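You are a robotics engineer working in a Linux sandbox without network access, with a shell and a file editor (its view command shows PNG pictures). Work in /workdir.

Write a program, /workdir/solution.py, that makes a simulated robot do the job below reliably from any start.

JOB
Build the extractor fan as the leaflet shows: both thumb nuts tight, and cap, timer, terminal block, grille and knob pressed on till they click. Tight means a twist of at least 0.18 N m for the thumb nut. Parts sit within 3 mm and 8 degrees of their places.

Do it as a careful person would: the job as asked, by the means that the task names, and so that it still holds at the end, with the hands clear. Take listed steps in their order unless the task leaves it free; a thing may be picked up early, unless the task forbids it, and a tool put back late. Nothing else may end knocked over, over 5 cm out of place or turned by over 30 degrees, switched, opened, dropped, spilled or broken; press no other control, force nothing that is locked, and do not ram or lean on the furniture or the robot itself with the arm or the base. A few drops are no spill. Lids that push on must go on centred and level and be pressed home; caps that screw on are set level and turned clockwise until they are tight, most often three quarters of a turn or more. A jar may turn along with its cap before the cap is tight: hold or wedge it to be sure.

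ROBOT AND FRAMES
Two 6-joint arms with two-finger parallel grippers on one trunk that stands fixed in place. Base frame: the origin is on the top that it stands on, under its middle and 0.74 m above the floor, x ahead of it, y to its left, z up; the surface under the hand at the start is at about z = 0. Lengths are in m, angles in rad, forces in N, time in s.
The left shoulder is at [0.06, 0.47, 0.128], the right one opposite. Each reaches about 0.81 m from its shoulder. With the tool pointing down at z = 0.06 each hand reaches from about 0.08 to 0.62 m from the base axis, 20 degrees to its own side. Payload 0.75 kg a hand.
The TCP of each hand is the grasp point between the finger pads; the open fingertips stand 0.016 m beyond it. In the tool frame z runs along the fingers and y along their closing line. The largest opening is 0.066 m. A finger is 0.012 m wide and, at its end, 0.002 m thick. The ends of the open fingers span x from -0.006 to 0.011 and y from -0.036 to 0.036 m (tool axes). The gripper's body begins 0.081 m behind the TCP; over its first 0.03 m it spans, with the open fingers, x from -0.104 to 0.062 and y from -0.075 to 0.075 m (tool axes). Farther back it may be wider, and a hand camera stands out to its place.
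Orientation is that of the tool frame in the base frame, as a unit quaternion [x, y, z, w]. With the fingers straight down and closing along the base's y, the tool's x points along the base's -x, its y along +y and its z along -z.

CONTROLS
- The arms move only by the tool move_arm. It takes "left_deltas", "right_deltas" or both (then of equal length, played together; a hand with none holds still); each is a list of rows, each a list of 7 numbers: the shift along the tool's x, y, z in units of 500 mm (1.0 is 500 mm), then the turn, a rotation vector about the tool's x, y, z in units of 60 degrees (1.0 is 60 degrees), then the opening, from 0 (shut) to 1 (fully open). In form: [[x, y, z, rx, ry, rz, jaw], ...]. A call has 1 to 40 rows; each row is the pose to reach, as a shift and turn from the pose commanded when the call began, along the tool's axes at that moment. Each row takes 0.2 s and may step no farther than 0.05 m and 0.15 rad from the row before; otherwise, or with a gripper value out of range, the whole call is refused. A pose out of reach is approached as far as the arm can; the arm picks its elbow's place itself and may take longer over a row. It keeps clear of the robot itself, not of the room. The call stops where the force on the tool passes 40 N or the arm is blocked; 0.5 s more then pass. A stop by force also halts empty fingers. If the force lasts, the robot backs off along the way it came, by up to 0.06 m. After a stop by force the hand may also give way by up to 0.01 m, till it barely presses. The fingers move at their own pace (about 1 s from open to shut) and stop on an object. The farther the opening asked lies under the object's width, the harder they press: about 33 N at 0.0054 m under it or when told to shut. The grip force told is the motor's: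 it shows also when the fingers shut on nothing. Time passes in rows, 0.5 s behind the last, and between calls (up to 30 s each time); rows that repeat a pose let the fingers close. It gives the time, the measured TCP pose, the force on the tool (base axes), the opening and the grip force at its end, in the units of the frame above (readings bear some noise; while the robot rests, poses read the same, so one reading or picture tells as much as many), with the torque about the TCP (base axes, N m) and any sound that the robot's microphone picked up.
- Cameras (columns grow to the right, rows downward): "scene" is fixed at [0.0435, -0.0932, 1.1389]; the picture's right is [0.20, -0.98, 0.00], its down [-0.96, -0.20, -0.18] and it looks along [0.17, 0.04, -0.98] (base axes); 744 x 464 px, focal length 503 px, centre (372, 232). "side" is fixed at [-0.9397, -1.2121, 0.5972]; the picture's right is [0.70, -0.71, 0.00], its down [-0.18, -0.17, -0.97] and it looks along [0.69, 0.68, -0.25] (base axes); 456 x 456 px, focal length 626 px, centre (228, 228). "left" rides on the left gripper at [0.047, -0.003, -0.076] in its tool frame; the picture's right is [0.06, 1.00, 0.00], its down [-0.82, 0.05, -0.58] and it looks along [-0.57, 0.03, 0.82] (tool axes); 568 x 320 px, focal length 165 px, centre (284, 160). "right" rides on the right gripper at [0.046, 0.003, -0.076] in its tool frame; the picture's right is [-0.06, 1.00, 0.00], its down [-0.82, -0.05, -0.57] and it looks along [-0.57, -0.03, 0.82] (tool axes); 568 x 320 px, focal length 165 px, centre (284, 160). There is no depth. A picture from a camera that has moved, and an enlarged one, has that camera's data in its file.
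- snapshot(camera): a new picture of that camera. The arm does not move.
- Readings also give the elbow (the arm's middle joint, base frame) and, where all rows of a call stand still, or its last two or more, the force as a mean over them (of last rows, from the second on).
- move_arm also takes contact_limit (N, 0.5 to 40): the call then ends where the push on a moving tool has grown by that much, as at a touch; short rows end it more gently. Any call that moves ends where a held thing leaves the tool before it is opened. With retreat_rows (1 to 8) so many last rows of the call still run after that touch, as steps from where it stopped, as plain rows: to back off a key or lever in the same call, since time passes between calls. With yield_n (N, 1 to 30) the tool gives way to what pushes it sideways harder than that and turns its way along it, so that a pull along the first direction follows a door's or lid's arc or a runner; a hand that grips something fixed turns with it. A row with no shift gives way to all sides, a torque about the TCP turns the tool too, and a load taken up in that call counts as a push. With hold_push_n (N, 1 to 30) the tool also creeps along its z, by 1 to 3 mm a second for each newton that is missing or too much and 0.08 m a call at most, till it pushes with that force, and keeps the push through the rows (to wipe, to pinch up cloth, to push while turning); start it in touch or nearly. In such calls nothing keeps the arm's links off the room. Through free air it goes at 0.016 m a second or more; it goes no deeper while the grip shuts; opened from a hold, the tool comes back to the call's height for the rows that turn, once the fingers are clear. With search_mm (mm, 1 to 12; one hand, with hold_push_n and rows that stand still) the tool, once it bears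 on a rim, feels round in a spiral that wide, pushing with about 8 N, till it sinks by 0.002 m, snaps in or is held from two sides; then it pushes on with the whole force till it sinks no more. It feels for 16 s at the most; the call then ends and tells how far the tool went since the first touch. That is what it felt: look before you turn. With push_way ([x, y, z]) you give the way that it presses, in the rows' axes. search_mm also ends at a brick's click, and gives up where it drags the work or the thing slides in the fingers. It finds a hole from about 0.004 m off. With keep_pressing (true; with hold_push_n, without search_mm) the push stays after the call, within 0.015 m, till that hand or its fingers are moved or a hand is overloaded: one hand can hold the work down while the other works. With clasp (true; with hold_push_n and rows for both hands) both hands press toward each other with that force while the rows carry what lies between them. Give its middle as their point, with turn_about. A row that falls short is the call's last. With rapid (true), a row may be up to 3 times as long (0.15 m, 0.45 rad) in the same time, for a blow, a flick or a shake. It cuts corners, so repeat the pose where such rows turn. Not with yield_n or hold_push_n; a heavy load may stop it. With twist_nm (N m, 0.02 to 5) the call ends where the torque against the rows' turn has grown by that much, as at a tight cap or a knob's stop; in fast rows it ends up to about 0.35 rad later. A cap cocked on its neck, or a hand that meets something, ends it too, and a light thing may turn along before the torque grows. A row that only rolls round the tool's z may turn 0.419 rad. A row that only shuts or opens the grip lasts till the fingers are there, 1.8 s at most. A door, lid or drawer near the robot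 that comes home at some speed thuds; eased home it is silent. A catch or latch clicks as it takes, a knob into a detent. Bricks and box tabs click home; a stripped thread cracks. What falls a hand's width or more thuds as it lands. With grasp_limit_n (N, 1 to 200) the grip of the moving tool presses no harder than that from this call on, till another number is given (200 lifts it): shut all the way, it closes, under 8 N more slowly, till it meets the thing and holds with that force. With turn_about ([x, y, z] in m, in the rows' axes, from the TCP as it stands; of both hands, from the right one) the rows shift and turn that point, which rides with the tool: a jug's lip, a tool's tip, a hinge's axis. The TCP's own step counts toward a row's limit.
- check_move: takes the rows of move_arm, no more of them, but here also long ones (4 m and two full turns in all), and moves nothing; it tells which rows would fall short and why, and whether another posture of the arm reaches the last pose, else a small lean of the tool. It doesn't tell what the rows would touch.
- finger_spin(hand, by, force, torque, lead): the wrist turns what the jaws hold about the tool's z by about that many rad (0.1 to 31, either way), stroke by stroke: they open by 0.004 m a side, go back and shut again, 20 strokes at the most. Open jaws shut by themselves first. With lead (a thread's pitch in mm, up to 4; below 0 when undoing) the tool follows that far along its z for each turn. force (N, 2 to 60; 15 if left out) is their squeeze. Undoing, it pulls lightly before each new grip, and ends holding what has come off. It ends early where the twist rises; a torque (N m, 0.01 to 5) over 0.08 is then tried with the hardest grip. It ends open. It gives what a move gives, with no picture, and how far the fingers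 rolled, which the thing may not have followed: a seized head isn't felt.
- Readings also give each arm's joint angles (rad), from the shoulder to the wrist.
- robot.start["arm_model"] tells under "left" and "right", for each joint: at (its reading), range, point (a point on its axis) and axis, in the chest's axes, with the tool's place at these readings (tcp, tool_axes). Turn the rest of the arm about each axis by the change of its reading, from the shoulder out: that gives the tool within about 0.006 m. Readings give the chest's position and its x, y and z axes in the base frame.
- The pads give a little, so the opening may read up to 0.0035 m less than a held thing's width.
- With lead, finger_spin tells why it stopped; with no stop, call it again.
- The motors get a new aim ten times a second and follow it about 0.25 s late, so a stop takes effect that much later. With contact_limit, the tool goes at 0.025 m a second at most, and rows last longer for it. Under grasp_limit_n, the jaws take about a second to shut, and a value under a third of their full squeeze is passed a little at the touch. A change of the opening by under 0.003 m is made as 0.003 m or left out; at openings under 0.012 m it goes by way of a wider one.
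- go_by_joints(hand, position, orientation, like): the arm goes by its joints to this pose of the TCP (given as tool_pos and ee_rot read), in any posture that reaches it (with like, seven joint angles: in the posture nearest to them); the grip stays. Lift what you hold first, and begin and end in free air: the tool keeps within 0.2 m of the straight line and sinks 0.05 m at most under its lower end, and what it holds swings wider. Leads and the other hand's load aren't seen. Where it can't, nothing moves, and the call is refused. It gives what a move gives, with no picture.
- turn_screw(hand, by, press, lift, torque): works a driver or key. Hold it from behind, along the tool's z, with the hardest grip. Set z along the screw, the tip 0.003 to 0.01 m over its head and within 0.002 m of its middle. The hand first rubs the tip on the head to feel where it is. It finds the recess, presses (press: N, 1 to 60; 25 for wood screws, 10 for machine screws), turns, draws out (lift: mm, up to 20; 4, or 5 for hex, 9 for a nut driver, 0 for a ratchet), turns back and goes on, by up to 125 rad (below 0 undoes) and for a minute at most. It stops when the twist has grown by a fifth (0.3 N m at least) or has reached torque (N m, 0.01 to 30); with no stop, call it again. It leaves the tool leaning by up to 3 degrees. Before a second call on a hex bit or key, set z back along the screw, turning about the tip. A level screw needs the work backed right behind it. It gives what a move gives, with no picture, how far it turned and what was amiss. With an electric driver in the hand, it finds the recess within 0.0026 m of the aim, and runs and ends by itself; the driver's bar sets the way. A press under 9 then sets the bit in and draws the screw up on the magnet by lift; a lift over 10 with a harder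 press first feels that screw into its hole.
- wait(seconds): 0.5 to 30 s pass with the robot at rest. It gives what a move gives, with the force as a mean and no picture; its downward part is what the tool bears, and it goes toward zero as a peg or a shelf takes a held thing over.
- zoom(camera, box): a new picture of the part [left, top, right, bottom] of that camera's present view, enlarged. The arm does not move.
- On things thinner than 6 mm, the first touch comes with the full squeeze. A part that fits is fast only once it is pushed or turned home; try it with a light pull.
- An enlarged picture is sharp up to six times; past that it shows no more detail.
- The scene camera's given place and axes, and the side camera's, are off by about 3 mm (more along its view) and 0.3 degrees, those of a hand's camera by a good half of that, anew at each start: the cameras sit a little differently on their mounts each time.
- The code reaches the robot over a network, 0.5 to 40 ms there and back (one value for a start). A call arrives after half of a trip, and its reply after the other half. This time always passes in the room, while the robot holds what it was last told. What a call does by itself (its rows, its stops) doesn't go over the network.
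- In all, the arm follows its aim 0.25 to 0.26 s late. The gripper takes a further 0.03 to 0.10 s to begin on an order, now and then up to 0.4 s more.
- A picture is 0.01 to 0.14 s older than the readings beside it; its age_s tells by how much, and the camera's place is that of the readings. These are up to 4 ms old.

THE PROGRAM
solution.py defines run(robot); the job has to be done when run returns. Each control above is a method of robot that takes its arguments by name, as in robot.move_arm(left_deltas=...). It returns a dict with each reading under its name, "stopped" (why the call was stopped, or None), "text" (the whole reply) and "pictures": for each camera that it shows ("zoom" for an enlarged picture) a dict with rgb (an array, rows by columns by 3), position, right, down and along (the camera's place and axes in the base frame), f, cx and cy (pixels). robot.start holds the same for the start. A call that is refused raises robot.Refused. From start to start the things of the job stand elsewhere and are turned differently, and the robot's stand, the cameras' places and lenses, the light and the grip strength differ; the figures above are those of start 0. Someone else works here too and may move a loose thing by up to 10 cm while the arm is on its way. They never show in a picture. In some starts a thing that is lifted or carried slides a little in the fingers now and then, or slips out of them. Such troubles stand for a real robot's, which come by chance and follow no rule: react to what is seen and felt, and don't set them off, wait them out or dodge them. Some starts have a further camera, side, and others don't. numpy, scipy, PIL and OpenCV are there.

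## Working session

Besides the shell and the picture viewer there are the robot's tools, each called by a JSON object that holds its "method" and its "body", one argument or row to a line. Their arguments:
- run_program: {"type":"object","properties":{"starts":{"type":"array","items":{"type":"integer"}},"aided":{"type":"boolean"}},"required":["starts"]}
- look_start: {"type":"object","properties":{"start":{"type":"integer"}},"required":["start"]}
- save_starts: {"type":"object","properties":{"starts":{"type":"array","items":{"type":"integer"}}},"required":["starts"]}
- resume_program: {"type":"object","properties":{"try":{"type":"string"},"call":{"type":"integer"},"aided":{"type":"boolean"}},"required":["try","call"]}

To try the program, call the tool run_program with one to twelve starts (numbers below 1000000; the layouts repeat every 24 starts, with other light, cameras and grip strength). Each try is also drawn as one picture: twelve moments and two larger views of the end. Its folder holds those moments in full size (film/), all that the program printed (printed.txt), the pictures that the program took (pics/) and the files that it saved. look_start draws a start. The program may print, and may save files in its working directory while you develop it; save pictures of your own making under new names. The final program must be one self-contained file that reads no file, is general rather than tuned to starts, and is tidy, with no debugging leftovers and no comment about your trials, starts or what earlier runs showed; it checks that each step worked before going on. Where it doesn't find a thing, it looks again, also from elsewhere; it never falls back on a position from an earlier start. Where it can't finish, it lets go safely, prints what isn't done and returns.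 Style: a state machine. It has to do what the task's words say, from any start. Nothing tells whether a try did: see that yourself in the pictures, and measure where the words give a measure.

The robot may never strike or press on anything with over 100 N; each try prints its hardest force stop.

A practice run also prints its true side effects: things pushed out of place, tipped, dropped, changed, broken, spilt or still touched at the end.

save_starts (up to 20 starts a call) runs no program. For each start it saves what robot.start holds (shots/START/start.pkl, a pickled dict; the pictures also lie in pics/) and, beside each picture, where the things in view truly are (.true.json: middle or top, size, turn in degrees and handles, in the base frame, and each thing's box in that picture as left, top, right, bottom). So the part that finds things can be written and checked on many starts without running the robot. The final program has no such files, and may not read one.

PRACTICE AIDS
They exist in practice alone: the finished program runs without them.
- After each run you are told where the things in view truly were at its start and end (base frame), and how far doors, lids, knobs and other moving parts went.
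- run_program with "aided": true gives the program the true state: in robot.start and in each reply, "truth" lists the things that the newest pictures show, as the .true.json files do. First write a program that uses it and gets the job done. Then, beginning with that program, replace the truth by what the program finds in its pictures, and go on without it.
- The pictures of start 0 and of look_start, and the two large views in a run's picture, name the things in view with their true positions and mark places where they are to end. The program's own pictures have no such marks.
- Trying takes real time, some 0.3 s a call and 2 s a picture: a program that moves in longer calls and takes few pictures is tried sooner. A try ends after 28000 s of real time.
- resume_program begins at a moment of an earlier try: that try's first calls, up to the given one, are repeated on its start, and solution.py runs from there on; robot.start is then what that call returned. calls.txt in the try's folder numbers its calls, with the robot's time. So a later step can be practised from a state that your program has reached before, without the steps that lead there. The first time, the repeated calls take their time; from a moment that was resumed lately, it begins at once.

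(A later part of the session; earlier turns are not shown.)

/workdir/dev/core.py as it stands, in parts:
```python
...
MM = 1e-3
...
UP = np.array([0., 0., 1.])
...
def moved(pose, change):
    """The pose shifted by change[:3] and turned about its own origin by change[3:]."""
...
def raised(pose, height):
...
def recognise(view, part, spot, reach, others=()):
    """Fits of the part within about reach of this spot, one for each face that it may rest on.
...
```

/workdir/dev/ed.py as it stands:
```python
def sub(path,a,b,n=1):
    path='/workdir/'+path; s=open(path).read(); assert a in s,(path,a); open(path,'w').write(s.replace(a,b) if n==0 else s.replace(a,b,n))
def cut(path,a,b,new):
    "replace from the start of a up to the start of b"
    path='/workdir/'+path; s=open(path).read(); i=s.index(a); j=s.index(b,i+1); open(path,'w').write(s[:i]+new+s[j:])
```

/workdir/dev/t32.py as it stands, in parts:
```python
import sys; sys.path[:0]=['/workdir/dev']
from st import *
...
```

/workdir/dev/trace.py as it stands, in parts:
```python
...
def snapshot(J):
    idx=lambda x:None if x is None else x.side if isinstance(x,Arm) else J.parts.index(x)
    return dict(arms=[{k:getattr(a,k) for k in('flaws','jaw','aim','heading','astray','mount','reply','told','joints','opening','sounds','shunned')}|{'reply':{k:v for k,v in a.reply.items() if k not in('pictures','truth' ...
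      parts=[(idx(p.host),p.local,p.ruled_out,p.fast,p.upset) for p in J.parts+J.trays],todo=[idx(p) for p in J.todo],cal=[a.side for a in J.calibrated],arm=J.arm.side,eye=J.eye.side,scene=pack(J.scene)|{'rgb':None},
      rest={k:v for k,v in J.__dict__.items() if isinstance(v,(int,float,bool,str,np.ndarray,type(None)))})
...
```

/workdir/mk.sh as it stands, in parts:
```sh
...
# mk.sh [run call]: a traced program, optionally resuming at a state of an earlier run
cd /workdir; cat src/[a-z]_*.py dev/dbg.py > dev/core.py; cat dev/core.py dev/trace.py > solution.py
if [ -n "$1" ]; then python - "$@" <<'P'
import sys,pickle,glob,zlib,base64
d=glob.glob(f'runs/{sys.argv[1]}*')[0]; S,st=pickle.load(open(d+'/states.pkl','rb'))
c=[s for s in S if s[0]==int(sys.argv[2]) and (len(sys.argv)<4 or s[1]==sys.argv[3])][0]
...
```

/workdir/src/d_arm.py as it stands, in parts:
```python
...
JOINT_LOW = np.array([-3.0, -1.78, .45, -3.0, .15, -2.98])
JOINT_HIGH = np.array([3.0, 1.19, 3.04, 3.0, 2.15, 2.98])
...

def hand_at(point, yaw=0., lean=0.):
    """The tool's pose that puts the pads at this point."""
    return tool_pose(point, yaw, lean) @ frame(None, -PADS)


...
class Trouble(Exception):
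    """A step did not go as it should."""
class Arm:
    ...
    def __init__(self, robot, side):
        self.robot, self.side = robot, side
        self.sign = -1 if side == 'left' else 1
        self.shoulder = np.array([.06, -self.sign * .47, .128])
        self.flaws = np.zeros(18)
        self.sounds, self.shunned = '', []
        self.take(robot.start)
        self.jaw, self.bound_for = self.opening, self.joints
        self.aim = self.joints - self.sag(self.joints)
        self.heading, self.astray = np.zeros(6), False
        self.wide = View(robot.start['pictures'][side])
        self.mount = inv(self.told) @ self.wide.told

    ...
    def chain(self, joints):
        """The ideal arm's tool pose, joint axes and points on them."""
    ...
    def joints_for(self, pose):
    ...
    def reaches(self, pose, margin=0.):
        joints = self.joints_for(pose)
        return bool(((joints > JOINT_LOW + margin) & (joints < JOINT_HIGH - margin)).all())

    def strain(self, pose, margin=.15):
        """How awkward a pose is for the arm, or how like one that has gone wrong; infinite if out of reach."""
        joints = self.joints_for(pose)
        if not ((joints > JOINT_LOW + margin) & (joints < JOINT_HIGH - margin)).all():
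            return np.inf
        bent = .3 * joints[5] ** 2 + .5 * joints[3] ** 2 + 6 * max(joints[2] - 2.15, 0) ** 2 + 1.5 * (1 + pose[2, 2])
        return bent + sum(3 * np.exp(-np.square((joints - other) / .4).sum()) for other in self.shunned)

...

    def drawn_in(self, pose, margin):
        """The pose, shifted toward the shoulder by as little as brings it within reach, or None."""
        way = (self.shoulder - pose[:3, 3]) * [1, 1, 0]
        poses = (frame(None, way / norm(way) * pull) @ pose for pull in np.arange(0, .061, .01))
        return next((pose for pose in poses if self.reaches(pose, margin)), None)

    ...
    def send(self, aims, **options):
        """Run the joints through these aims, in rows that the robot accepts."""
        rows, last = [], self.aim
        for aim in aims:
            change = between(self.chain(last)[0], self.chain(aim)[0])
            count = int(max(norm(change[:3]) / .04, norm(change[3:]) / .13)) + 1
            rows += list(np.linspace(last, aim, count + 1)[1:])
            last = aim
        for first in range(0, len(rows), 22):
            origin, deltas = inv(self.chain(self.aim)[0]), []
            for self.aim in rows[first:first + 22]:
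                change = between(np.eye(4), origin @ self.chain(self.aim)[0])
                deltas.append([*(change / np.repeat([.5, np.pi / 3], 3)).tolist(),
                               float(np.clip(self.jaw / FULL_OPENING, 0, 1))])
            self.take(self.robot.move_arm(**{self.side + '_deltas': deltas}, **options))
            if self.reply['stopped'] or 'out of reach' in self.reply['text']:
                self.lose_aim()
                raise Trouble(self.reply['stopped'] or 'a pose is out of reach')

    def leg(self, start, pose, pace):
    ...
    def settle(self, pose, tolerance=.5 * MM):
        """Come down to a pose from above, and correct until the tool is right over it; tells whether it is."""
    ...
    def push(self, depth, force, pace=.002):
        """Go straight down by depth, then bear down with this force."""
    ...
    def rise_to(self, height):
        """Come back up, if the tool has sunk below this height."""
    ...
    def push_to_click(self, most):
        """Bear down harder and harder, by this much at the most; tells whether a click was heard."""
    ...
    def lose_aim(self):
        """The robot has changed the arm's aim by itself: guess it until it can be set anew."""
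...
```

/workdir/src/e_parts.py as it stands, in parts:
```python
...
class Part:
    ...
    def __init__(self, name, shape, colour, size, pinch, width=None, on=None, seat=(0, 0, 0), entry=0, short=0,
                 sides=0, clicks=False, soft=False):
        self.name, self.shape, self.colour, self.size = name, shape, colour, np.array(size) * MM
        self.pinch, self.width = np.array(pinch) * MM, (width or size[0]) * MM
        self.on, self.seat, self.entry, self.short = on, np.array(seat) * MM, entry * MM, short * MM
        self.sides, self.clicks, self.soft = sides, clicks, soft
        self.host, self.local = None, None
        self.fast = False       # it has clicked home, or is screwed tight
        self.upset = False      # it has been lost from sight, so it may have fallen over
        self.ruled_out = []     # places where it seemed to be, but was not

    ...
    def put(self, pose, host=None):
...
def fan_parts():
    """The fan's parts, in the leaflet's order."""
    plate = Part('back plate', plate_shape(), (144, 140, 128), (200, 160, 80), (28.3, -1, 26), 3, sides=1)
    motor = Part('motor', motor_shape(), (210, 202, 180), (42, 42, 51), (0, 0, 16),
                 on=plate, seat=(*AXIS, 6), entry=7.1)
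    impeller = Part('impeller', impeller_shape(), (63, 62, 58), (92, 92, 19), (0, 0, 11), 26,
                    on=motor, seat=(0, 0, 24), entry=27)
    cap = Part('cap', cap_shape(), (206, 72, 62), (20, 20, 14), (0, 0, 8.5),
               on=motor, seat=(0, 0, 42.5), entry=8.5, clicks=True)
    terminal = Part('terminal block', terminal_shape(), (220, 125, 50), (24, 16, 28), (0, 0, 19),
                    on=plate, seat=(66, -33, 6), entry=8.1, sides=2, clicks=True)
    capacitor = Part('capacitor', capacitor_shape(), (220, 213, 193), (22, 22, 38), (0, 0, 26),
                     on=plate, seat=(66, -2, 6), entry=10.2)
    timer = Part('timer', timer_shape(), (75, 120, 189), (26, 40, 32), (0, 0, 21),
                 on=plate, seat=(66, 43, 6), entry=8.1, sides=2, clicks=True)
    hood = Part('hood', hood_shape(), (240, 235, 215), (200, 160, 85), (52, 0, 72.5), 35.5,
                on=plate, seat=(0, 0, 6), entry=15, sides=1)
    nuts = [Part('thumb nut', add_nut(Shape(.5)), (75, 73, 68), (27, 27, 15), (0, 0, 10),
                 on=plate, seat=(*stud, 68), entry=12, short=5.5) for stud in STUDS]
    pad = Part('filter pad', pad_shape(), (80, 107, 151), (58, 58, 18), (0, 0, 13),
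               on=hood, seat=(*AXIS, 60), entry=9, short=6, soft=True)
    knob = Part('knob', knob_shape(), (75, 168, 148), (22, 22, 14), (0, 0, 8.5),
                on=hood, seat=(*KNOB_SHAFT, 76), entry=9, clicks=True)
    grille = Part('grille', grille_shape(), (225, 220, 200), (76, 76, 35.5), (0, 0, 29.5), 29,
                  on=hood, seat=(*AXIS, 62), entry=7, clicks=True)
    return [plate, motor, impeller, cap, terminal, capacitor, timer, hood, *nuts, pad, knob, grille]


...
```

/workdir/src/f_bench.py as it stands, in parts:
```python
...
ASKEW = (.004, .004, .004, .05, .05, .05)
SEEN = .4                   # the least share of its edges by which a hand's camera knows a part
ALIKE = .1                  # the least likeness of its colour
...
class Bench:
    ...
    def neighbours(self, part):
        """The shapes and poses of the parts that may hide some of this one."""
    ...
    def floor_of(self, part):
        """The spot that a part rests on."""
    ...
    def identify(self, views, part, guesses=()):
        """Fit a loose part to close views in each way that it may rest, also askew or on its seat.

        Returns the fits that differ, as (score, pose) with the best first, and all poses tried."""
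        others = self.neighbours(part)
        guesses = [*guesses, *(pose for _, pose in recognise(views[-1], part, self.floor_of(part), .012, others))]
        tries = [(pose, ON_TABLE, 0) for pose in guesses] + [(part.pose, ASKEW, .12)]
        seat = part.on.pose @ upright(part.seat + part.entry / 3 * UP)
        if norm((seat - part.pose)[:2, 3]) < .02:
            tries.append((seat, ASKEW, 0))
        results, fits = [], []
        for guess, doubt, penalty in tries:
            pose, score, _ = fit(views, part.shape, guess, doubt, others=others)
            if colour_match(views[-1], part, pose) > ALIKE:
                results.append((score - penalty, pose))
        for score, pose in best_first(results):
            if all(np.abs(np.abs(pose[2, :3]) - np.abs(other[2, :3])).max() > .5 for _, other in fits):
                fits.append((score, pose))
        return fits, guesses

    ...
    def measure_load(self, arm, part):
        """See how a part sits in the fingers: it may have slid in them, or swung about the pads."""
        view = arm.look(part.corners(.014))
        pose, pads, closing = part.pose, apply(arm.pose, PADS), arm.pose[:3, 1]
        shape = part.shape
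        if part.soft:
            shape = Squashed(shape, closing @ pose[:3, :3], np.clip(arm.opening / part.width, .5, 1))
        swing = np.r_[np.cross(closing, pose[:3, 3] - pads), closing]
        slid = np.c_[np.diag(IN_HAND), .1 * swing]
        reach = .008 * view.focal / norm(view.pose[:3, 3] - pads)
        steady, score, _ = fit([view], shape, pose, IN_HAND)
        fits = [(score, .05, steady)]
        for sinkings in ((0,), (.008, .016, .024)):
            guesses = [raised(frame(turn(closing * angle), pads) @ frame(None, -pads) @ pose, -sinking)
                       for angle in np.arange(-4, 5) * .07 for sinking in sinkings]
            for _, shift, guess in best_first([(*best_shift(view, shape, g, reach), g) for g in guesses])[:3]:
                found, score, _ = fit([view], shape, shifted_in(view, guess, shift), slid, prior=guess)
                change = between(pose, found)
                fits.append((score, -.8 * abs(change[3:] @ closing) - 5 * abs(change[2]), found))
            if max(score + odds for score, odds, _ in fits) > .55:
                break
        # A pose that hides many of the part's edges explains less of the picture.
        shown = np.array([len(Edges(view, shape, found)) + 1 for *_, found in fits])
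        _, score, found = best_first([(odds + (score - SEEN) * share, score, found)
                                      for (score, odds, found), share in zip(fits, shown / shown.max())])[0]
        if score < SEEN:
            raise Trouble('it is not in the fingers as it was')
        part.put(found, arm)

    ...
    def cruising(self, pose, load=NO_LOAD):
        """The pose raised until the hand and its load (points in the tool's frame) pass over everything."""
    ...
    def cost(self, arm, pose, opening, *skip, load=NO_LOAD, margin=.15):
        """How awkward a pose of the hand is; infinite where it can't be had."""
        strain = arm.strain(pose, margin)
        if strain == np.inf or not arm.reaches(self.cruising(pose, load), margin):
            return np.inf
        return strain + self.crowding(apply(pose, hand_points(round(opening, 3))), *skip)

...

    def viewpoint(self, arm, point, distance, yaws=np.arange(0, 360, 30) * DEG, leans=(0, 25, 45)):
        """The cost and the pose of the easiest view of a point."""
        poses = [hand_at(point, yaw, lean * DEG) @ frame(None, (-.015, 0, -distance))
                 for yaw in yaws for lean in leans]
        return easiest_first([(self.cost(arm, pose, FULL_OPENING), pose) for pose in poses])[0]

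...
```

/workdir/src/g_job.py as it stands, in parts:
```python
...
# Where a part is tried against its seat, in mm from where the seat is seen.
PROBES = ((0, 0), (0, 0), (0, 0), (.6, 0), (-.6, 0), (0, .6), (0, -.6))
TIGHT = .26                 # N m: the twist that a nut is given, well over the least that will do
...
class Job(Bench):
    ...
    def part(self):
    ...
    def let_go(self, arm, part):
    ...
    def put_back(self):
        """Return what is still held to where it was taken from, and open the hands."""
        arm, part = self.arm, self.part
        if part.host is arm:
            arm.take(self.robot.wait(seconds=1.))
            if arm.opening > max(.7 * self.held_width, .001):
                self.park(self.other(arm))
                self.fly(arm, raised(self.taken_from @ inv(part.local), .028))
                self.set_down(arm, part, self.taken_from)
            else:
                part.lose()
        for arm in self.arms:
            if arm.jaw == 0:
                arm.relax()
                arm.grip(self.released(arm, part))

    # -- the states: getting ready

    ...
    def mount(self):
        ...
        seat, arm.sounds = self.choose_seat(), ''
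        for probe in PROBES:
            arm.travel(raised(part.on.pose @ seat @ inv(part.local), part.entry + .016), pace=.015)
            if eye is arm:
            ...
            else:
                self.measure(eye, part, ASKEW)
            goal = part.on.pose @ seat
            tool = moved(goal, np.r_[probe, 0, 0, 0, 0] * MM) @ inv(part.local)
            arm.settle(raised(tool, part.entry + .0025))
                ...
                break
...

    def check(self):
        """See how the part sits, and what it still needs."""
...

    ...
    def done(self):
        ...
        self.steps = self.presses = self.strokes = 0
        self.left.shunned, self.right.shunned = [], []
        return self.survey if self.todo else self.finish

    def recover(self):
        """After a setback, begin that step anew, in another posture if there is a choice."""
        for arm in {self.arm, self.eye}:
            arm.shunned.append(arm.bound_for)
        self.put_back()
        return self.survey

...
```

```bash
cd /workdir; cat > /tmp/e1.py <<'E'
import sys; sys.path[:0]=['/workdir/dev']
from ed import *
sub('src/f_bench.py',"zip(fits, shown / shown.max())])[0]","zip(fits, np.minimum(shown / shown[0], 1))])[0]")
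# barred postures
sub('src/d_arm.py',"        self.sounds, self.shunned = '', []\n","        self.sounds = ''\n        self.shunned, self.barred = [], []      # postures in which something went wrong, or that the robot refused\n")
sub('src/d_arm.py',"""        if not ((joints > JOINT_LOW + margin) & (joints < JOINT_HIGH - margin)).all():
            return np.inf
        bent""","""        if not within_range(joints, margin) or any(norm(joints - other) < .25 for other in self.barred):
            return np.inf
        bent""")
sub('src/d_arm.py',"""        joints = self.joints_for(pose)
        return bool(((joints > JOINT_LOW + margin) & (joints < JOINT_HIGH - margin)).all())
""","""        return within_range(self.joints_for(pose), margin)
""")
sub('src/d_arm.py',"""def hand_at(""",'''def within_range(joints, margin):
    return bool(((joints > JOINT_LOW + margin) & (joints < JOINT_HIGH - margin)).all())


def hand_at(''')
sub('src/d_arm.py',"""            if self.reply['stopped'] or 'out of reach' in self.reply['text']:
                self.lose_aim()
                raise Trouble(self.reply['stopped'] or 'a pose is out of reach')
""","""            if 'out of reach' in self.reply['text']:
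                self.barred.append(self.bound_for)
            if self.reply['stopped'] or 'out of reach' in self.reply['text']:
                self.lose_aim()
                raise Trouble(self.reply['stopped'] or 'a pose is out of reach')
""")
sub('src/d_arm.py',"""    def drawn_in(""",'''    def clears_mast(self, pose):
        elbow, wrist = self.chain(self.joints_for(pose))[2][2:4]
        return norm(np.linspace(elbow, wrist, 12)[:, :2], axis=1).min() > .055

    def drawn_in(''')
sub('src/f_bench.py',"if strain == np.inf or not arm.reaches(self.cruising(pose, load), margin):","if strain == np.inf or not (arm.clears_mast(pose) and arm.reaches(self.cruising(pose, load), margin)):")
sub('src/f_bench.py',"leans=(0, 25, 45)):","leans=(0, 25, 45, -20)):")
sub('src/g_job.py',"        self.left.shunned, self.right.shunned = [], []\n","        for arm in self.arms:\n            arm.shunned, arm.barred = [], []\n")
sub('src/g_job.py',"""        for arm in {self.arm, self.eye}:
            arm.shunned.append(arm.bound_for)
        self.put_back()
""","""        for arm in self.arms:
            if arm.astray or arm in (self.arm, self.eye):
                arm.shunned.append(arm.bound_for)
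        self.part.upset = True
        self.put_back()
""")
sub('src/g_job.py',"(.6, 0), (-.6, 0), (0, .6), (0, -.6))","(.8, 0), (-.8, 0), (0, .8), (0, -.8))")
sub('src/e_parts.py',"seat=(66, 43, 6), entry=8.1","seat=(66, 43, 6), entry=8.8")
sub('src/e_parts.py',"# it has been lost from sight, so it may have fallen over","# something has gone wrong with it, so it may have fallen over")
cut('src/g_job.py',"            goal = part.on.pose @ seat\n","    def check(self):",'''            if self.feel_in(arm, part, part.on.pose @ seat, probe):
                break
        else:
            raise Trouble('it does not go in')
        try:
            arm.push_to_click(24 * part.clicks)
        finally:
            part.put(part.on.pose @ seat if part.soft else part.pose, part.on)
            part.fast = part.clicks and 'snap' in arm.sounds
        self.let_go(arm, part)
        return self.check

    def feel_in(self, arm, part, goal, probe):
        """Lower the held part gently toward its seat at goal; tells whether it has gone in."""
        tool = moved(goal, np.r_[probe, 0, 0, 0, 0] * MM) @ inv(part.local)
        arm.settle(raised(tool, part.entry + .0025))
        arm.push(max((arm.pose - tool)[2, 3] - part.entry + .0035, 0), 2)
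        height = (part.pose - goal)[2, 3]
        if height > part.entry - .0022:
            return False
        if part.soft:
            arm.rise_to(tool[2, 3] + part.short)
            return True
        arm.push(max(height - part.short, 0), 2)
        *aside, height = (part.pose - goal)[:3, 3]
        return part.clicks or norm(aside) < .004 and height < part.short + part.entry / 2

''')
sub('dev/trace.py',"'sounds','shunned')","'sounds','shunned','barred')")
E
python /tmp/e1.py; ./mk.sh; python dev/t32.py; cat dev/t34.py; python dev/t34.py 031 032
```

```text
[271.9 101.4] -179 | left [-60.7  65. ] [ 0.15  0.55 -0.82] gap 17 0.5s | left [ 85. -39.] [ 0.5   0.29 -0.82] gap 20 0.4s
[283.2  81.2] 167 | left [-60.7  65. ] [ 0.29  0.5  -0.82] gap 17 0.5s | left [ 85. -39.] [ 0.74  0.2  -0.64] gap 42 0.4s
[246.  113.8] -168 | left [-60.7  65. ] [ 0.    0.57 -0.82] gap 16 0.5s | left [ 85. -39.] [ 0.55  0.15 -0.82] gap 17 0.4s
[281.4 108.8] -179 | left [-60.7  65. ] [ 0.15  0.55 -0.82] gap 17 0.5s | left [ 85. -39.] [ 0.74  0.2  -0.64] gap 49 0.6s
[301.1 114. ] 166 | left [-60.7  65. ] [ 0.29  0.5  -0.82] gap 17 0.8s | left [ 85. -13.] [ 0.74  0.2  -0.64] gap 33 0.5s
[296.4  67. ] -173 | left [-85.  39.] [ 0.    0.57 -0.82] gap 20 0.7s | left [ 85. -39.] [ 0.41  0.41 -0.82] gap 15 0.8s
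[255.5 116.8] -179 | left [-60.7  65. ] [ 0.15  0.55 -0.82] gap 17 0.7s | left [ 85. -39.] [ 0.5   0.29 -0.82] gap 20 0.5s
[263.   90.4] 166 | left [-60.7  65. ] [ 0.29  0.5  -0.82] gap 17 0.8s | left [ 85. -39.] [ 0.74  0.2  -0.64] gap 42 0.5s
import glob,re,collections,sys,numpy as np
P=collections.defaultdict(list); N=collections.defaultdict(list); SW=[]
for f in sorted(sum((glob.glob(f'runs/{a}*/trace.txt') for a in sys.argv[1:]),[])):
    part=None; last=None; first=None; prev=''
    for l in open(f):
        if l[0]=='[':
            w=l.split()
            if part and last and w[1]=='check': P[part].append((first,last,snap,f[5:-10]))
            part=w[2] if w[1]=='mount' else None; last=None; snap=False
            if part: N[part].append(0)
        elif part and l.startswith('    push'):
            b=re.findall(r'\[([^\]]*)\]',l); last=tuple(map(float,b[1].split()))
            if prev.startswith('    settle'): first=last; N[part][-1]+=1
        elif 'snap' in l: snap=True
        if l.startswith('    load'):
            v=list(map(float,re.findall(r'\[([^\]]*)\]',l)[0].split()))
            if abs(v[4])>3.5 or np.linalg.norm(v[:3])>4: SW.append(f[5:-10]+l.rstrip())
        if not l.startswith('    !'): prev=l
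for k,v in P.items():
    print(k,'probes',N[k]); print('   first',sorted(a[0][2] for a in v)); print('   last ',sorted(a[1][2] for a in v),'noclick',sum(not a[2] for a in v)); print('   aside',sorted(round(float(np.hypot(*a[1][:2])),1) for a in v)[-5:])
print('\n'.join(SW))
motor probes [1, 1, 2, 2, 1, 1, 1, 1, 1, 1, 1, 2, 1, 2, 1, 1, 1, 0, 1, 1, 1, 1, 1, 2]
   first [0.7, 0.8, 1.6, 2.0, 2.3, 2.5, 2.5, 2.7, 3.3, 3.7, 3.8, 4.1, 4.3, 4.3, 4.4, 4.5, 4.5, 4.6, 4.7, 4.7, 4.7, 4.8, 4.8]
   last  [-1.7, -1.7, -1.6, -1.3, -0.3, -0.3, -0.2, -0.1, -0.1, -0.1, -0.0, -0.0, 0.0, 0.0, 0.0, 0.1, 0.3, 0.4, 0.4, 0.6, 1.5, 2.1, 3.8] noclick 23
   aside [1.2, 1.6, 1.8, 2.0, 2.3]
impeller probes [1, 1, 1, 1, 1, 1, 1, 2, 2, 1, 1, 1, 1, 1, 2, 1, 1, 1]
   first [19.8, 19.9, 20.6, 20.8, 21.3, 21.6, 21.9, 22.0, 22.3, 22.3, 22.4, 22.4, 22.5, 22.7, 22.8, 23.4, 24.1, 24.5]
   last  [-0.5, -0.4, -0.4, -0.3, -0.3, -0.3, -0.2, -0.2, -0.1, -0.1, -0.1, -0.1, -0.1, 0.1, 0.2, 0.3, 0.9, 1.6] noclick 18
   aside [0.6, 0.8, 0.9, 1.0, 1.1]
cap probes [1, 1, 1, 4, 2, 1, 1, 1, 1, 1, 1, 1, 1, 2, 1, 1, 2, 2]
   first [2.3, 2.3, 2.4, 2.4, 2.5, 2.6, 2.7, 2.8, 2.9, 3.1, 3.3, 3.5, 4.2, 4.4, 4.6, 4.7, 4.9, 5.3]
   last  [0.4, 0.6, 0.7, 0.7, 0.7, 0.7, 0.7, 0.8, 0.8, 0.9, 0.9, 1.0, 1.0, 1.0, 1.2, 1.3, 1.4, 1.5] noclick 0
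   aside [0.4, 0.5, 0.6, 0.7, 0.7]
terminal probes [2, 1, 1, 4, 1, 1, 1, 2, 1, 1, 1, 2, 3, 3, 3, 1, 1, 1]
   first [2.2, 2.7, 3.0, 3.1, 3.1, 3.3, 3.4, 3.5, 3.6, 3.7, 3.7, 3.8, 3.9, 3.9, 4.0, 4.0, 4.1, 4.9]
   last  [-1.2, -1.1, -1.0, -1.0, -0.9, -0.9, -0.9, -0.9, -0.8, -0.8, -0.7, -0.6, -0.6, -0.6, -0.6, -0.5, -0.4, -0.3] noclick 0
   aside [0.4, 0.4, 0.4, 0.6, 0.7]
capacitor probes [1, 1, 1, 1, 1, 1, 1, 1, 7, 1, 1, 1, 1, 1, 2, 1, 1, 1]
   first [3.9, 4.6, 4.8, 5.1, 5.5, 5.6, 5.8, 6.1, 6.3, 6.4, 6.9, 6.9, 7.0, 7.1, 7.3, 7.5, 7.8, 7.9]
   last  [-2.2, -1.8, -1.7, -1.7, -1.7, -1.5, -1.4, -1.4, -1.3, -1.2, -1.1, -0.6, -0.5, -0.4, -0.4, -0.2, -0.2, 5.8] noclick 18
   aside [0.6, 0.8, 0.8, 1.2, 5.5]
timer probes [3, 1, 7, 1, 1, 6, 1, 1, 1, 5, 2, 1, 1, 6, 1, 1, 1]
   first [5.2, 5.2, 5.2, 5.4, 5.5, 5.6, 5.6, 5.7, 5.7, 5.7, 5.7, 5.8, 5.8, 5.8, 5.8, 5.9, 5.9]
   last  [-1.4, -1.1, -1.1, -1.1, -1.1, -1.0, -1.0, -0.9, -0.9, -0.9, -0.8, -0.6, -0.6, -0.5, -0.5, -0.1, 0.1] noclick 0
   aside [0.6, 0.6, 0.8, 0.8, 1.3]
hood probes [1, 1, 2, 1, 1, 2, 1, 2, 1, 1, 2, 1, 1, 1, 1, 1, 1]
   first [6.5, 8.2, 8.4, 8.8, 9.0, 9.1, 9.3, 9.8, 9.8, 10.2, 10.4, 10.7, 11.0, 11.2, 11.7, 11.7, 12.2]
   last  [-0.6, -0.4, -0.4, -0.3, -0.3, -0.2, -0.1, -0.1, 0.1, 0.1, 0.3, 0.7, 0.9, 1.1, 2.2, 3.7, 3.8] noclick 17
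   aside [1.3, 1.3, 1.5, 1.6, 1.6]
thumb probes [1, 1, 2, 1, 1, 1, 2, 3, 1, 1, 1, 1, 2, 2, 1, 1, 1, 1, 1, 1, 1, 1, 1, 1, 1, 1, 2, 1, 1, 1, 1, 1, 1, 7, 5]
   first [5.4, 5.5, 5.6, 5.6, 5.6, 5.7, 5.7, 5.8, 6.4, 6.5, 6.5, 6.6, 6.8, 7.0, 7.1, 7.3, 7.5, 7.5, 7.5, 7.7, 7.8, 7.8, 7.9, 8.0, 8.0, 8.2, 8.3, 8.5, 8.9, 8.9, 9.0, 9.0, 9.1, 9.5]
   last  [4.0, 4.3, 4.3, 4.3, 4.4, 4.4, 4.5, 4.5, 4.5, 4.8, 4.9, 4.9, 5.0, 5.0, 5.1, 5.1, 5.2, 5.2, 5.3, 5.4, 5.5, 5.5, 5.5, 5.5, 5.7, 5.7, 5.8, 5.9, 5.9, 5.9, 5.9, 6.3, 6.4, 6.9] noclick 34
   aside [1.2, 1.2, 1.3, 1.3, 1.8]
filter probes [1, 1, 1, 1, 1, 1, 1, 1, 1, 1, 1, 1, 1, 1, 1, 1, 1, 1]
   first [1.2, 1.4, 2.6, 2.6, 3.1, 3.9, 4.3, 4.3, 4.6, 4.7, 4.8, 5.0, 5.1, 5.4, 5.6, 5.6, 5.9, 6.2]
   last  [1.2, 1.4, 2.6, 2.6, 3.1, 3.9, 4.3, 4.3, 4.6, 4.7, 4.8, 5.0, 5.1, 5.4, 5.6, 5.6, 5.9, 6.2] noclick 18
   aside [1.3, 1.4, 1.4, 1.4, 1.6]
knob probes [1, 2, 2, 1, 1, 1, 2, 1, 1, 1, 1, 3, 1, 1]
   first [3.9, 4.0, 4.1, 4.2, 4.3, 5.0, 6.2, 6.3, 6.4, 6.4, 6.4, 6.5, 6.7, 6.7]
   last  [-0.2, -0.1, -0.0, -0.0, -0.0, 0.1, 0.2, 0.2, 0.2, 0.4, 0.6, 0.6, 0.6, 1.7] noclick 0
   aside [0.4, 0.5, 0.8, 0.8, 0.9]
grille probes [3, 1, 1, 1, 1, 1, 1, 1, 1, 1, 1, 1, 1, 1]
   first [1.1, 1.2, 1.5, 1.6, 1.9, 2.1, 2.7, 2.9, 3.0, 3.1, 3.1, 3.4, 3.7, 4.7]
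   last  [-0.6, -0.5, -0.5, -0.4, -0.4, -0.4, -0.3, -0.3, -0.3, -0.3, -0.1, 0.0, 0.1, 0.2] noclick 0
   aside [0.6, 0.7, 0.7, 0.7, 0.8]
031_start0    load 12 back plate 0.87 (0.87) [0.7 0.5 5.7 0.2 0.  0. ]
031_start11    load 187 filter pad 0.53 (0.52) [-0.1  1.4 25.   0.1 -6.1  1.9]
031_start14    load 26 motor 0.67 (0.77) [ 1.6  0.4 -4.8 -0.1 -0.2  0. ]
031_start15    load 47 cap 0.65 (0.81) [ 1.4 -0.1 -3.9 -0.  -0.   0. ]
031_start15    load 184 filter pad 0.91 (0.92) [ 0.6 -0.4  1.2 -0.1 -7.7 -1.2]
031_start3    load 26 motor 0.69 (0.74) [ 2.3  0.5 -4.3 -0.2 -0.2  0. ]
031_start3    load 103 timer 0.76 (0.92) [ 1.8  0.2  4.2  0.  -0.2  0. ]
031_start5    load 175 filter pad 0.99 (0.99) [-3.   0.5  3.8  0.2 -0.  -0.2]
031_start8    load 35 motor 0.64 (0.73) [-2.8  0.2  3.7  0.1 -0.2 -0. ]
031_start8    load 42 motor 0.81 (0.81) [ 0.1 -0.5 -0.3 -0.3 -5.9 -0.8]
032_start1    load 83 capacitor 0.93 (0.94) [ -0.9   0.8  -1.6  -0.1 -12.7  -0.3]
032_start12    load 181 filter pad 0.90 (0.86) [-3.7 -1.6  1.  -0.1 -0.9  0.5]
032_start16    load 26 motor 0.58 (0.70) [ 1.7  0.7 -4.2 -0.2 -0.3 -0. ]
032_start16    load 65 cap 0.43 (0.80) [ 1.6 -0.  -4.8 -0.   0.   0. ]
032_start16    load 129 hood 0.80 (0.80) [-1.6 -0.5  4.1  0.6  0.3 -0.6]
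032_start19    load 199 filter pad 0.79 (0.90) [ 1.  -0.2 -0.3 -0.2 -4.5 -2.3]
032_start27    load 200 filter pad 0.89 (0.84) [-0.8  0.5  2.4 -0.  -5.6 -0.2]
032_start32    load 183 filter pad 0.90 (0.78) [ 0.8 -0.   4.6  0.   0.1 -0.5]
032_start32    load 186 filter pad 0.82 (0.90) [ 0.8 -0.1  1.  -0.  -4.6 -0.2]
032_start4    load 26 motor 0.64 (0.76) [ 1.9  0.8 -4.4 -0.1 -0.1  0. ]
032_start4    load 47 cap 0.74 (0.77) [ 0.4  0.4 -0.6  0.   5.7 -0. ]
032_start4    load 87 timer 0.85 (0.96) [-2.8 -0.8  5.2  0.1 -0.1 -0.1]
032_start4    load 105 hood 0.72 (0.72) [ 0.9  0.3  4.7 -0.6 -0.3  0.2]
032_start7    load 111 hood 0.78 (0.78) [-2.7  0.4  5.7  0.7  0.  -0.3]
032_start7    load 234 grille 0.57 (0.73) [-0.4  0.   6.2  0.  -0.  -0. ]
```

```bash
cd /workdir; sed -i 's/height < part.short + part.entry \/ 2/height < part.short + .6 * part.entry/' src/g_job.py; ./mk.sh; grep -n -A70 'load 83 ' runs/032_start1/trace.txt | cut -c1-200 | grep -v settle | head -120
```

```text
166:    load 83 capacitor 0.93 (0.94) [ -0.9   0.8  -1.6  -0.1 -12.7  -0.3]
167-[271] mount capacitor t=436
168-    load 84 capacitor 0.88 (0.88) [-0.5  0.1  1.2  0.  -0.1  0. ]
169-    see 85 back plate 0.73 [-0.3 -0.6  0.7 -0.   0.  -0.1]
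170-    see 86 back plate 0.73 [ 0.2  0.6 -0.2  0.   0.   0. ]
171-    load 87 capacitor 0.86 (0.89) [ 0.7 -0.2 -0.7  0.  -0.1 -0. ]
173-    push 5.9 2 [ 0.3 -1.4 -3.7 -0.3 -0.3 -0.1] [ 0.5 -1.7  8.8] [2.1, -1.0, 9.1]
174-    see 88 back plate 0.72 [-0.1 -0.1 -0.1  0.   0.  -0. ]
175-    load 89 capacitor 0.87 (0.88) [-0.1  0.1 -0.7 -0.  -0.1 -0. ]
177-    push 4.4 2 [-0.6 -0.5 -1.1 -0.1 -0.1 -0.2] [-0.7  0.  10. ] [2.2, -1.3, 8.3]
178-    see 90 back plate 0.76 [ 0.  -0.1 -0.1  0.   0.  -0. ]
179-    load 91 capacitor 0.87 (0.93) [-0.8 -0.3  1.6  0.  -0.1  0. ]
181-    push 4.6 2 [ 0.3 -0.7 -2.9 -0.6 -0.3  0. ] [ 1.  -0.4  8.3] [0.8, -2.1, 4.5]
182-    see 92 back plate 0.77 [-0.1  0.1 -0.2  0.   0.   0.1]
183-    load 93 capacitor 0.90 (0.89) [ 0.7  0.  -0.5  0.1 -0.   0. ]
185-    push 7.6 2 [-0.8 -0.6 -5.8 -0.1 -0.2 -0.1] [ 0.3 -1.2  8.5] [2.5, -5.7, 10.9]
186-    see 94 back plate 0.75 [ 0.2 -0.1  0.1  0.   0.  -0. ]
187-    load 95 capacitor 0.87 (0.85) [-0.1  0.2 -0.7 -0.  -0.1  0. ]
189-    push 4.7 2 [-0.1 -0.2 -1.8 -0.1  0.1  0. ] [-1.2  0.2  9.6] [2.5, -2.2, 8.3]
190-    see 96 back plate 0.74 [-0.2  0.2  0.2  0.   0.  -0. ]
191-    load 97 capacitor 0.90 (0.90) [ 0.1  0.1 -0.4 -0.1 -0.2 -0. ]
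193-    push 6.0 2 [ 0.6 -0.6 -3.6 -0.1 -0.2  0.2] [ 0.3 -0.5  9.1] [3.0, -5.6, 13.2]
194-    see 98 back plate 0.75 [ 0.2 -0.2  0.   0.   0.  -0. ]
195-    load 99 capacitor 0.89 (0.90) [-0.8 -0.2  1.3  0.  -0.1  0. ]
197-    push 3.9 2 [ 0.7 -0.8 -2.7 -0.1 -0.2  0. ] [ 0.4 -1.1  7.9] [2.4, -4.5, 9.4]
198-    push 7.9 2 [ 1.8 -3.1 -1.9 -1.2 -0.5  0. ] [ 2.5 -4.9  5.8] [3.4, -4.3, 17.3]
199-[334] check capacitor t=502
200-    see 100 back plate 0.76 [-0.4  0.  -0.2  0.   0.  -0.1]
201-    see 101 capacitor 0.34 0.39 [0. 0. 0. 0. 0. 0.]
202-capacitor: the capacitor is not where it was
203-[336] recover capacitor t=502
204-[336] survey capacitor t=502
205-    stock 102 []
206-[339] inspect capacitor t=508
207-    rec 103 capacitor 1 [('0.46', 'c0.99', [-0.0, -0.0, 1.0])] [-1.7  3.6 -3.2]
208-[341] check capacitor t=514
209-    see 104 back plate 0.81 [ 0.4  0.2  0.1 -0.  -0.1  0.1]
210-    see 105 capacitor 0.37 0.38 [0. 0. 0. 0. 0. 0.]
211-capacitor: the capacitor is not where it was
212-[343] recover capacitor t=514
213-[343] survey capacitor t=514
214-    stock 106 []
215-[345] inspect capacitor t=519
216-    rec 107 capacitor 1 [('0.59', 'c0.93', [0.0, -0.0, 1.0])] [ 0.7  3.9 -4.6]
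217-[348] plan capacitor t=526
218-[348] pick capacitor t=526
219-    see 108 capacitor 0.33 0.34 [0. 0. 0. 0. 0. 0.]
220-capacitor: the capacitor is not where it was
221-[350] recover capacitor t=529
222-[350] survey capacitor t=529
223-    stock 109 []
224-[353] inspect capacitor t=535
225-    rec 110 capacitor 1 [('0.57', 'c1.00', [0.0, -0.0, 1.0])] [-2.8 -0.6 -1.9]
226-[356] plan capacitor t=541
227-[356] pick capacitor t=541
228-    see 111 capacitor 0.29 0.31 [0. 0. 0. 0. 0. 0.]
229-capacitor: the capacitor is not where it was
230-[358] recover capacitor t=545
231-[358] survey capacitor t=545
232-    stock 112 []
233-[361] inspect capacitor t=552
234-    rec 113 capacitor 1 [('0.43', 'c0.96', [-0.0, -0.0, 1.0])] [-1.4 -1.8 21.3]
235-[364] plan capacitor t=558
236-[364] pick capacitor t=558
```

```bash
cd /workdir; python dev/show2.py 032_start1:101 032_start1:103r 032_start1:107r 032_start1:110r 2>&1 | tail -3; cat dev/show2.py; cat src/c_shapes.py
```

```text
# show2.py run:idx[r] ... : overlays from several runs
import sys; sys.path[:0]=['/workdir/dev']
from show import *
import functools
ld=functools.cache(load); ims=[];lab=[]
for a in sys.argv[1:]:
    run,i=a.split(':'); raw=i.endswith('r'); e=ld(run)[int(i.rstrip('r'))]; v=unpack(e['view']); sc=795/v.rgb.shape[1]
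    im=cv2.resize(v.rgb,None,fx=sc,fy=sc,interpolation=cv2.INTER_CUBIC) if raw else draw(v,items(e),sc)
    ims.append(im); lab.append(f"{a} {e['tag']}")
h=max(i.shape[0] for i in ims); w=max(i.shape[1] for i in ims)
ims=[np.pad(i,((0,h-i.shape[0]),(0,w-i.shape[1]),(0,0))) for i in ims]
mont(ims,'/workdir/pics/show.png',min(2,len(ims)),lab)
# ---------------------------------------------------------------- the parts (sizes in mm)

GREY, FLOOR, DARK = (165, 165, 162), (135, 135, 132), (55, 55, 55)
BLUE, ORANGE, WHITE = (45, 95, 200), (225, 115, 35), (240, 238, 228)
RED, TEAL, BRASS, FOAM, HOLE = (205, 45, 40), (50, 150, 135), (200, 150, 40), (90, 130, 205), (5, 5, 5)
AXIS = (-24, 0)
STUDS = ((82, -62), (-82, 62))
KNOB_SHAFT = (52, 36.2)


def plate_shape():
    shape = Shape(2).box(0, 0, 198.4, 158.6, 4.5, 6, FLOOR)
    shape.box(7, -58, 53.3, 21.4, 6, 6.4, (70, 70, 70), edges='top')
    shape.lathe([(24.75, 6), (24.75, 13.1), (21.4, 13.1), (21.4, 6)], GREY, *AXIS)
    shape.lathe([(14.3, 6), (14.3, 16.2), (11.4, 16.2), (11.4, 6)], DARK, 66, -2)
    scroll = [turn_z((18 * k - 10) * DEG)[:2, 0] * (52.45 + k) + AXIS for k in range(16)]
    for a, b in zip(scroll, scroll[1:]):
        shape.box(*(a + b) / 2, norm(b - a) + .4, 2.9, 6, 44.5, GREY, np.arctan2(*(b - a)[::-1]), 'ridge')
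    for stud in STUDS:
        post = [(5.9, 6), (5.9, 64.1), (2.95, 64.1, ANY), (2.95, 79.2), (2, 80.2), (0, 80.2)]
        shape.lathe(post, GREY, *stud, soft=(2, 3))
    for sign in (1, -1):
        shape.box(0, sign * 73.3, 120, 2.2, 6, 13.3, GREY).box(sign * 93.3, 0, 2.2, 90, 6, 13.3, GREY)
        for y, dx, dy, colour in ((43, 26.7, 40.7, BLUE), (-33, 24.7, 16.7, ORANGE)):
            shape.box(66 + sign * (dx + 3.1) / 2, y, 3.1, dy + 6.2, 6, 14.1, colour)
            shape.box(66, y + sign * (dy + 3.1) / 2, dx + 6.2, 3.1, 6, 14.1, colour)
    return shape


def hood_shape():
    shape = Shape(1.5).box(0, 0, 200, 160, 0, 62, WHITE)
    shape.box(52, 24, 35.5, 84, 62, 76, WHITE, edges='top foot')
    shape.lathe([(33.25, 62), (33.25, 69), (29.6, 69), (29.6, 62)], WHITE, *AXIS)
    shape.lathe([(25.3, 62.05), (0, 62.05)], DARK, *AXIS)
    for yaw in (0, np.pi / 2):
        shape.box(*AXIS, 50.6, 3.8, 59, 62.1, WHITE, yaw, 'ridge')
    for stud in STUDS:
        shape.lathe([(3.85, 62.05), (0, 62.05)], DARK, *stud)
    return shape.lathe([(2.9, 76), (2.9, 84.3), (2.2, 85), (0, 85)], GREY, *KNOB_SHAFT, soft=(1,))


def motor_shape():
    body = [(21, 0), (21, 13.4, (80, 60, 20)), (21, 16, ANY), (21, 20.9, GREY), (19.9, 22, (215, 210, 200))]
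    shaft = [(7, 22, BRASS), (7, 24), (3, 24, ANY), (3, 50), (1.9, 51), (0, 51)]
    return Shape(.7).lathe(body + shaft, ANY)


def impeller_shape():
    return Shape(.7).lathe([(46, 2), (12.9, 2), (12.9, 18.5), (3.1, 18.5, HOLE), (3.1, 0)], DARK, soft=(1,))


def cap_shape():
    profile = [(10, 0), (10, 10.9, RED), (9.2, 12), (7.1, 12.9), (3.8, 13.6), (0, 13.8)]
    return Shape(.5).lathe(profile, (130, 25, 20), soft=(2, 3, 4))


def capacitor_shape():
    sleeve = (190, 190, 175)
    profile = [(11, 0), (11, 28.4, (30, 30, 30)), (11, 30, sleeve), (11, 37.4, WHITE), (0, 37.4)]
    return Shape(.5).lathe(profile, sleeve)


def terminal_shape():
    return Shape(.6).box(0, 0, 23.6, 15.6, .2, 27.8, ORANGE)


def timer_shape():
    return Shape(.7).box(0, 0, 25.6, 39.5, .2, 31.8, BLUE)


def add_nut(shape, x=0., y=0., z=0.):
    profile = [(13.5, 4.5), (13.5, 14.5), (13, 15, (75, 75, 72)), (3.27, 15, HOLE), (3.27, 4.5)]
    return shape.lathe([(radius, z + height, *colour) for radius, height, *colour in profile], (40, 40, 40), x, y)


def pad_shape():
    return Shape(1).lathe([(28.6, 0), (28.6, 18), (0, 18)], FOAM)


def knob_shape():
    return Shape(.5).lathe([(11, 0), (11, 13), (10, 14), (0, 14)], TEAL)


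def grille_shape():
    rings = [(radius, 20.75, (DARK, WHITE)[k % 2]) for k, radius in enumerate((33.65, 29.6, 25.6, 21.7, 17.6))]
    boss = [(14.5, 20.75, WHITE), (14.5, 33.2), (13, 35.5), (0, 35.5)]
    return Shape(.8).lathe([(37.9, 0), (37.9, 20.75)] + rings + boss, WHITE, soft=(7,))


def tray_shape(length, colour):
    shape = Shape(3).box(0, 0, length - 4, 246, 0, 4, colour, edges='')
    for sign in (1, -1):
        shape.box(sign * (length / 2 - 2), 0, 4, 250, 0, 12, colour, edges='ridge')
        shape.box(0, sign * 123, length, 4, 0, 12, colour, edges='ridge')
    return shape
```

View /workdir/pics/show.png

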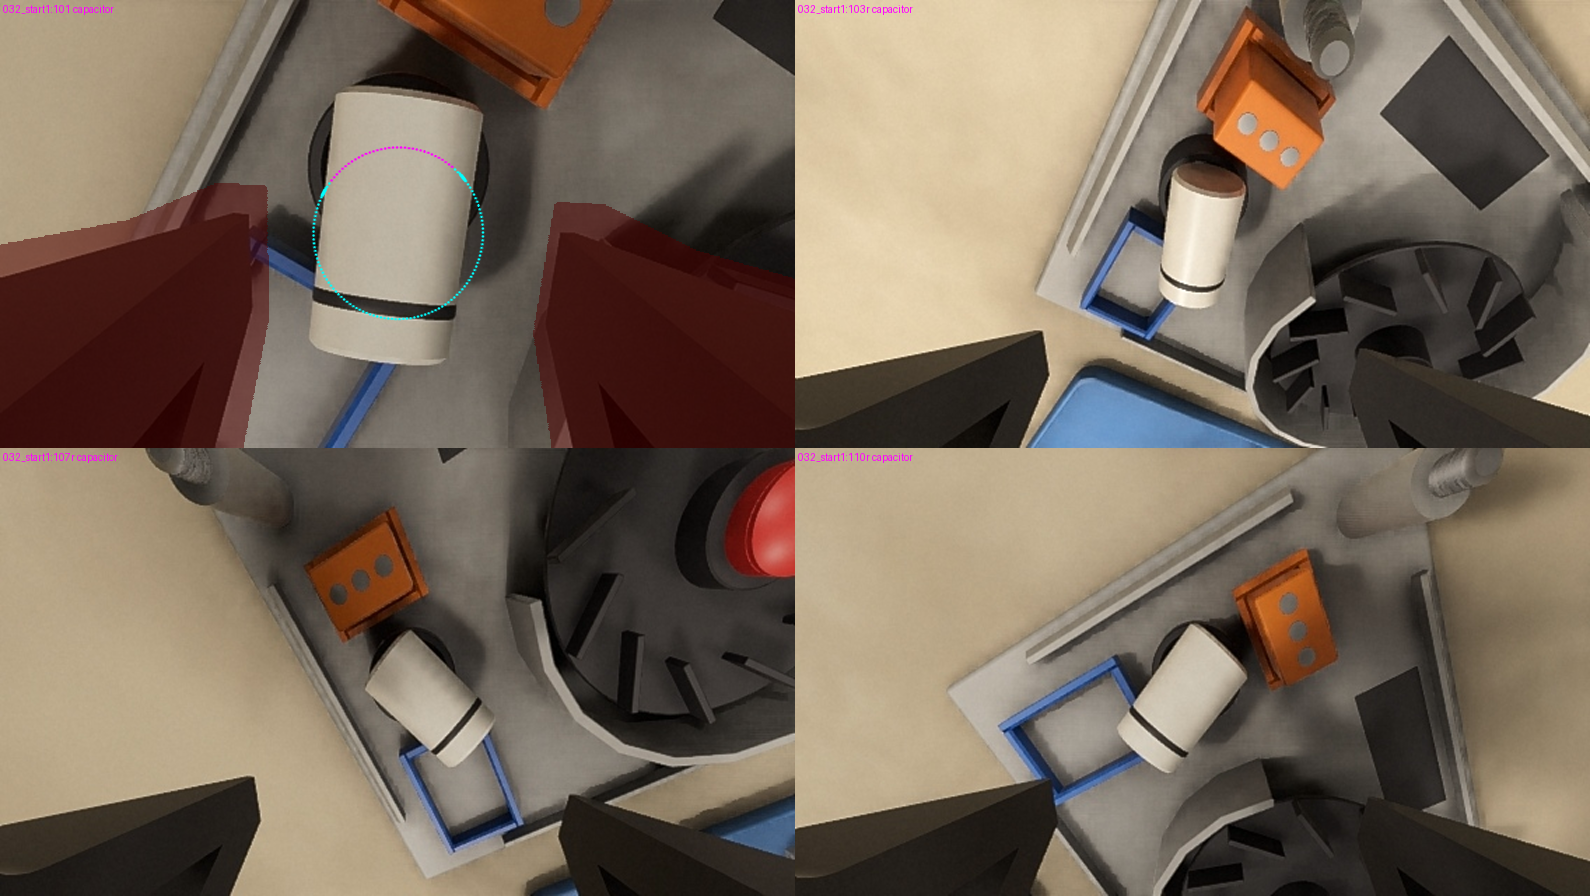

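```bash
cd /workdir; cat > /tmp/e1.py <<'E'
import sys; sys.path[:0]=['/workdir/dev']
from ed import *
sub('src/f_bench.py',"""        others = self.neighbours(part)
        guesses = [*guesses, *(pose for _, pose in recognise(views[-1], part, self.floor_of(part), .012, others))]
""","""        others, guesses = self.neighbours(part), list(guesses)
        for rise in (0, RIM) if part.upset else (0,):
            guesses += [pose for _, pose in recognise(views[-1], part, self.floor_of(part) + rise * UP, .012, others)]
""")
sub('src/f_bench.py',"SEEN = .4 ","RIM = .009                  # a fallen part may lie this high, across the rim of a socket or a tray\nSEEN = .4 ")
E
python /tmp/e1.py; ./mk.sh 032_start1/ 336 recover; grep -n "^33[3-9]" runs/032_start1/calls.txt | cut -c1-150
```

```text
333:333 500.8 s move_arm
334:334 502.8 s move_arm
335:335 502.8 s zoom
336:336 502.9 s zoom
337:337 508.0 s move_arm
338:338 508.7 s move_arm
339:339 508.7 s snapshotTraceback (most recent call last):
  File "<stdin>", line 2, in <module>
FileNotFoundError: [Errno 2] No such file or directory: 'runs/032_start1/film/states.pkl'
```

```bash
cd /workdir; sed -i "s|d=glob.glob(f'runs/{sys.argv\[1\]}\*')\[0\]|d=sorted(glob.glob(f'runs/{sys.argv[1]}*'))[0]|" mk.sh; ./mk.sh 032_start1 336 recover
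```

```text
runs/032_start1 (336, 'recover')
```

{"method": "resume_program", "body": {
  "try": "032_start1",
  "call": 336,
  "aided": true
}}

```text
start 1: the program ran to its end; ended at 1733 s after 716 calls; force stops 0; side effects: none; picture: runs/033_start1/film.png
truly, at the start (base frame, m): fan back plate middle [0.397, 0.138, 0.04], turned -167.0 degrees; fan motor middle [0.437, 0.349, 0.03], turned -90.0 degrees; impeller middle [0.419, 0.482, 0.014], turned -90.0 degrees; capacitor middle [0.186, 0.36, 0.019], turned -42.0 degrees; fan hood middle [0.407, -0.124, 0.047], turned -90.0 degrees; filter pad middle [0.264, -0.189, 0.013], turned -90.0 degrees; spinner cap middle [0.44, 0.4, 0.011], turned -9.0 degrees; timer module middle [0.357, 0.338, 0.02], turned -90.0 degrees; terminal block middle [0.202, 0.306, 0.008], turned -116.0 degrees; thumb nut middle [0.173, -0.148, 0.008], turned 17.0 degrees; thumb nut middle [0.232, -0.126, 0.012], turned 148.0 degrees; round grille middle [0.279, 0.498, 0.022], turned -42.0 degrees; timer knob middle [0.33, 0.416, 0.011], turned -14.0 degrees; bathroom cleaner spray middle [0.437, -0.672, 0.25], turned -8.0 degrees; purple face cloth middle [0.347, -0.383, 0.018], its own corners [[0.353, -0.374, 0.003], [0.462, -0.329, 0.003], [0.301, -0.455, 0.003], [0.203, -0.339, 0.004]], 34% lying open; sanitiser spray middle [0.308, -0.681, 0.25], turned -5.0 degrees
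truly, at the end (base frame, m): fan back plate middle [0.278, 0.119, 0.04], turned -178.0 degrees; fan motor middle [0.302, 0.12, 0.031], turned -127.0 degrees; impeller middle [0.301, 0.12, 0.039], turned -144.0 degrees; capacitor middle [0.212, 0.119, 0.024], turned -157.0 degrees; fan hood middle [0.278, 0.118, 0.047], turned -178.0 degrees; filter pad middle [0.302, 0.119, 0.075], turned -33.0 degrees; timer module middle [0.213, 0.074, 0.021], turned -178.0 degrees; thumb nut middle [0.362, 0.059, 0.074], turned -104.0 degrees; thumb nut middle [0.194, 0.179, 0.074], turned 87.0 degrees; round grille middle [0.302, 0.119, 0.085], turned -100.0 degrees; timer knob middle [0.227, 0.081, 0.089], turned -61.0 degrees; purple face cloth middle [0.347, -0.383, 0.018], its own corners [[0.353, -0.374, 0.003], [0.462, -0.329, 0.003], [0.301, -0.455, 0.003], [0.203, -0.339, 0.004]], 34% lying open; bathroom cleaner spray middle [0.437, -0.672, 0.25], turned -8.0 degrees; green parts tray middle [0.362, 0.423, 0.006], turned -90.0 degrees; sanitiser spray middle [0.308, -0.681, 0.25], turned -5.0 degrees; blue parts tray middle [0.357, -0.124, 0.006], turned -90.0 degrees
truly, parts that move: brown carton back bottom flap turns from 90 (shut) to 0 (open) degrees: 0 at the start, 0 to 0 on the way, 0 at the end; brown carton right bottom flap turns from 90 (shut) to 0 (open) degrees: -0 at the start, -0 to -0 on the way, -0 at the end
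 left: []
```

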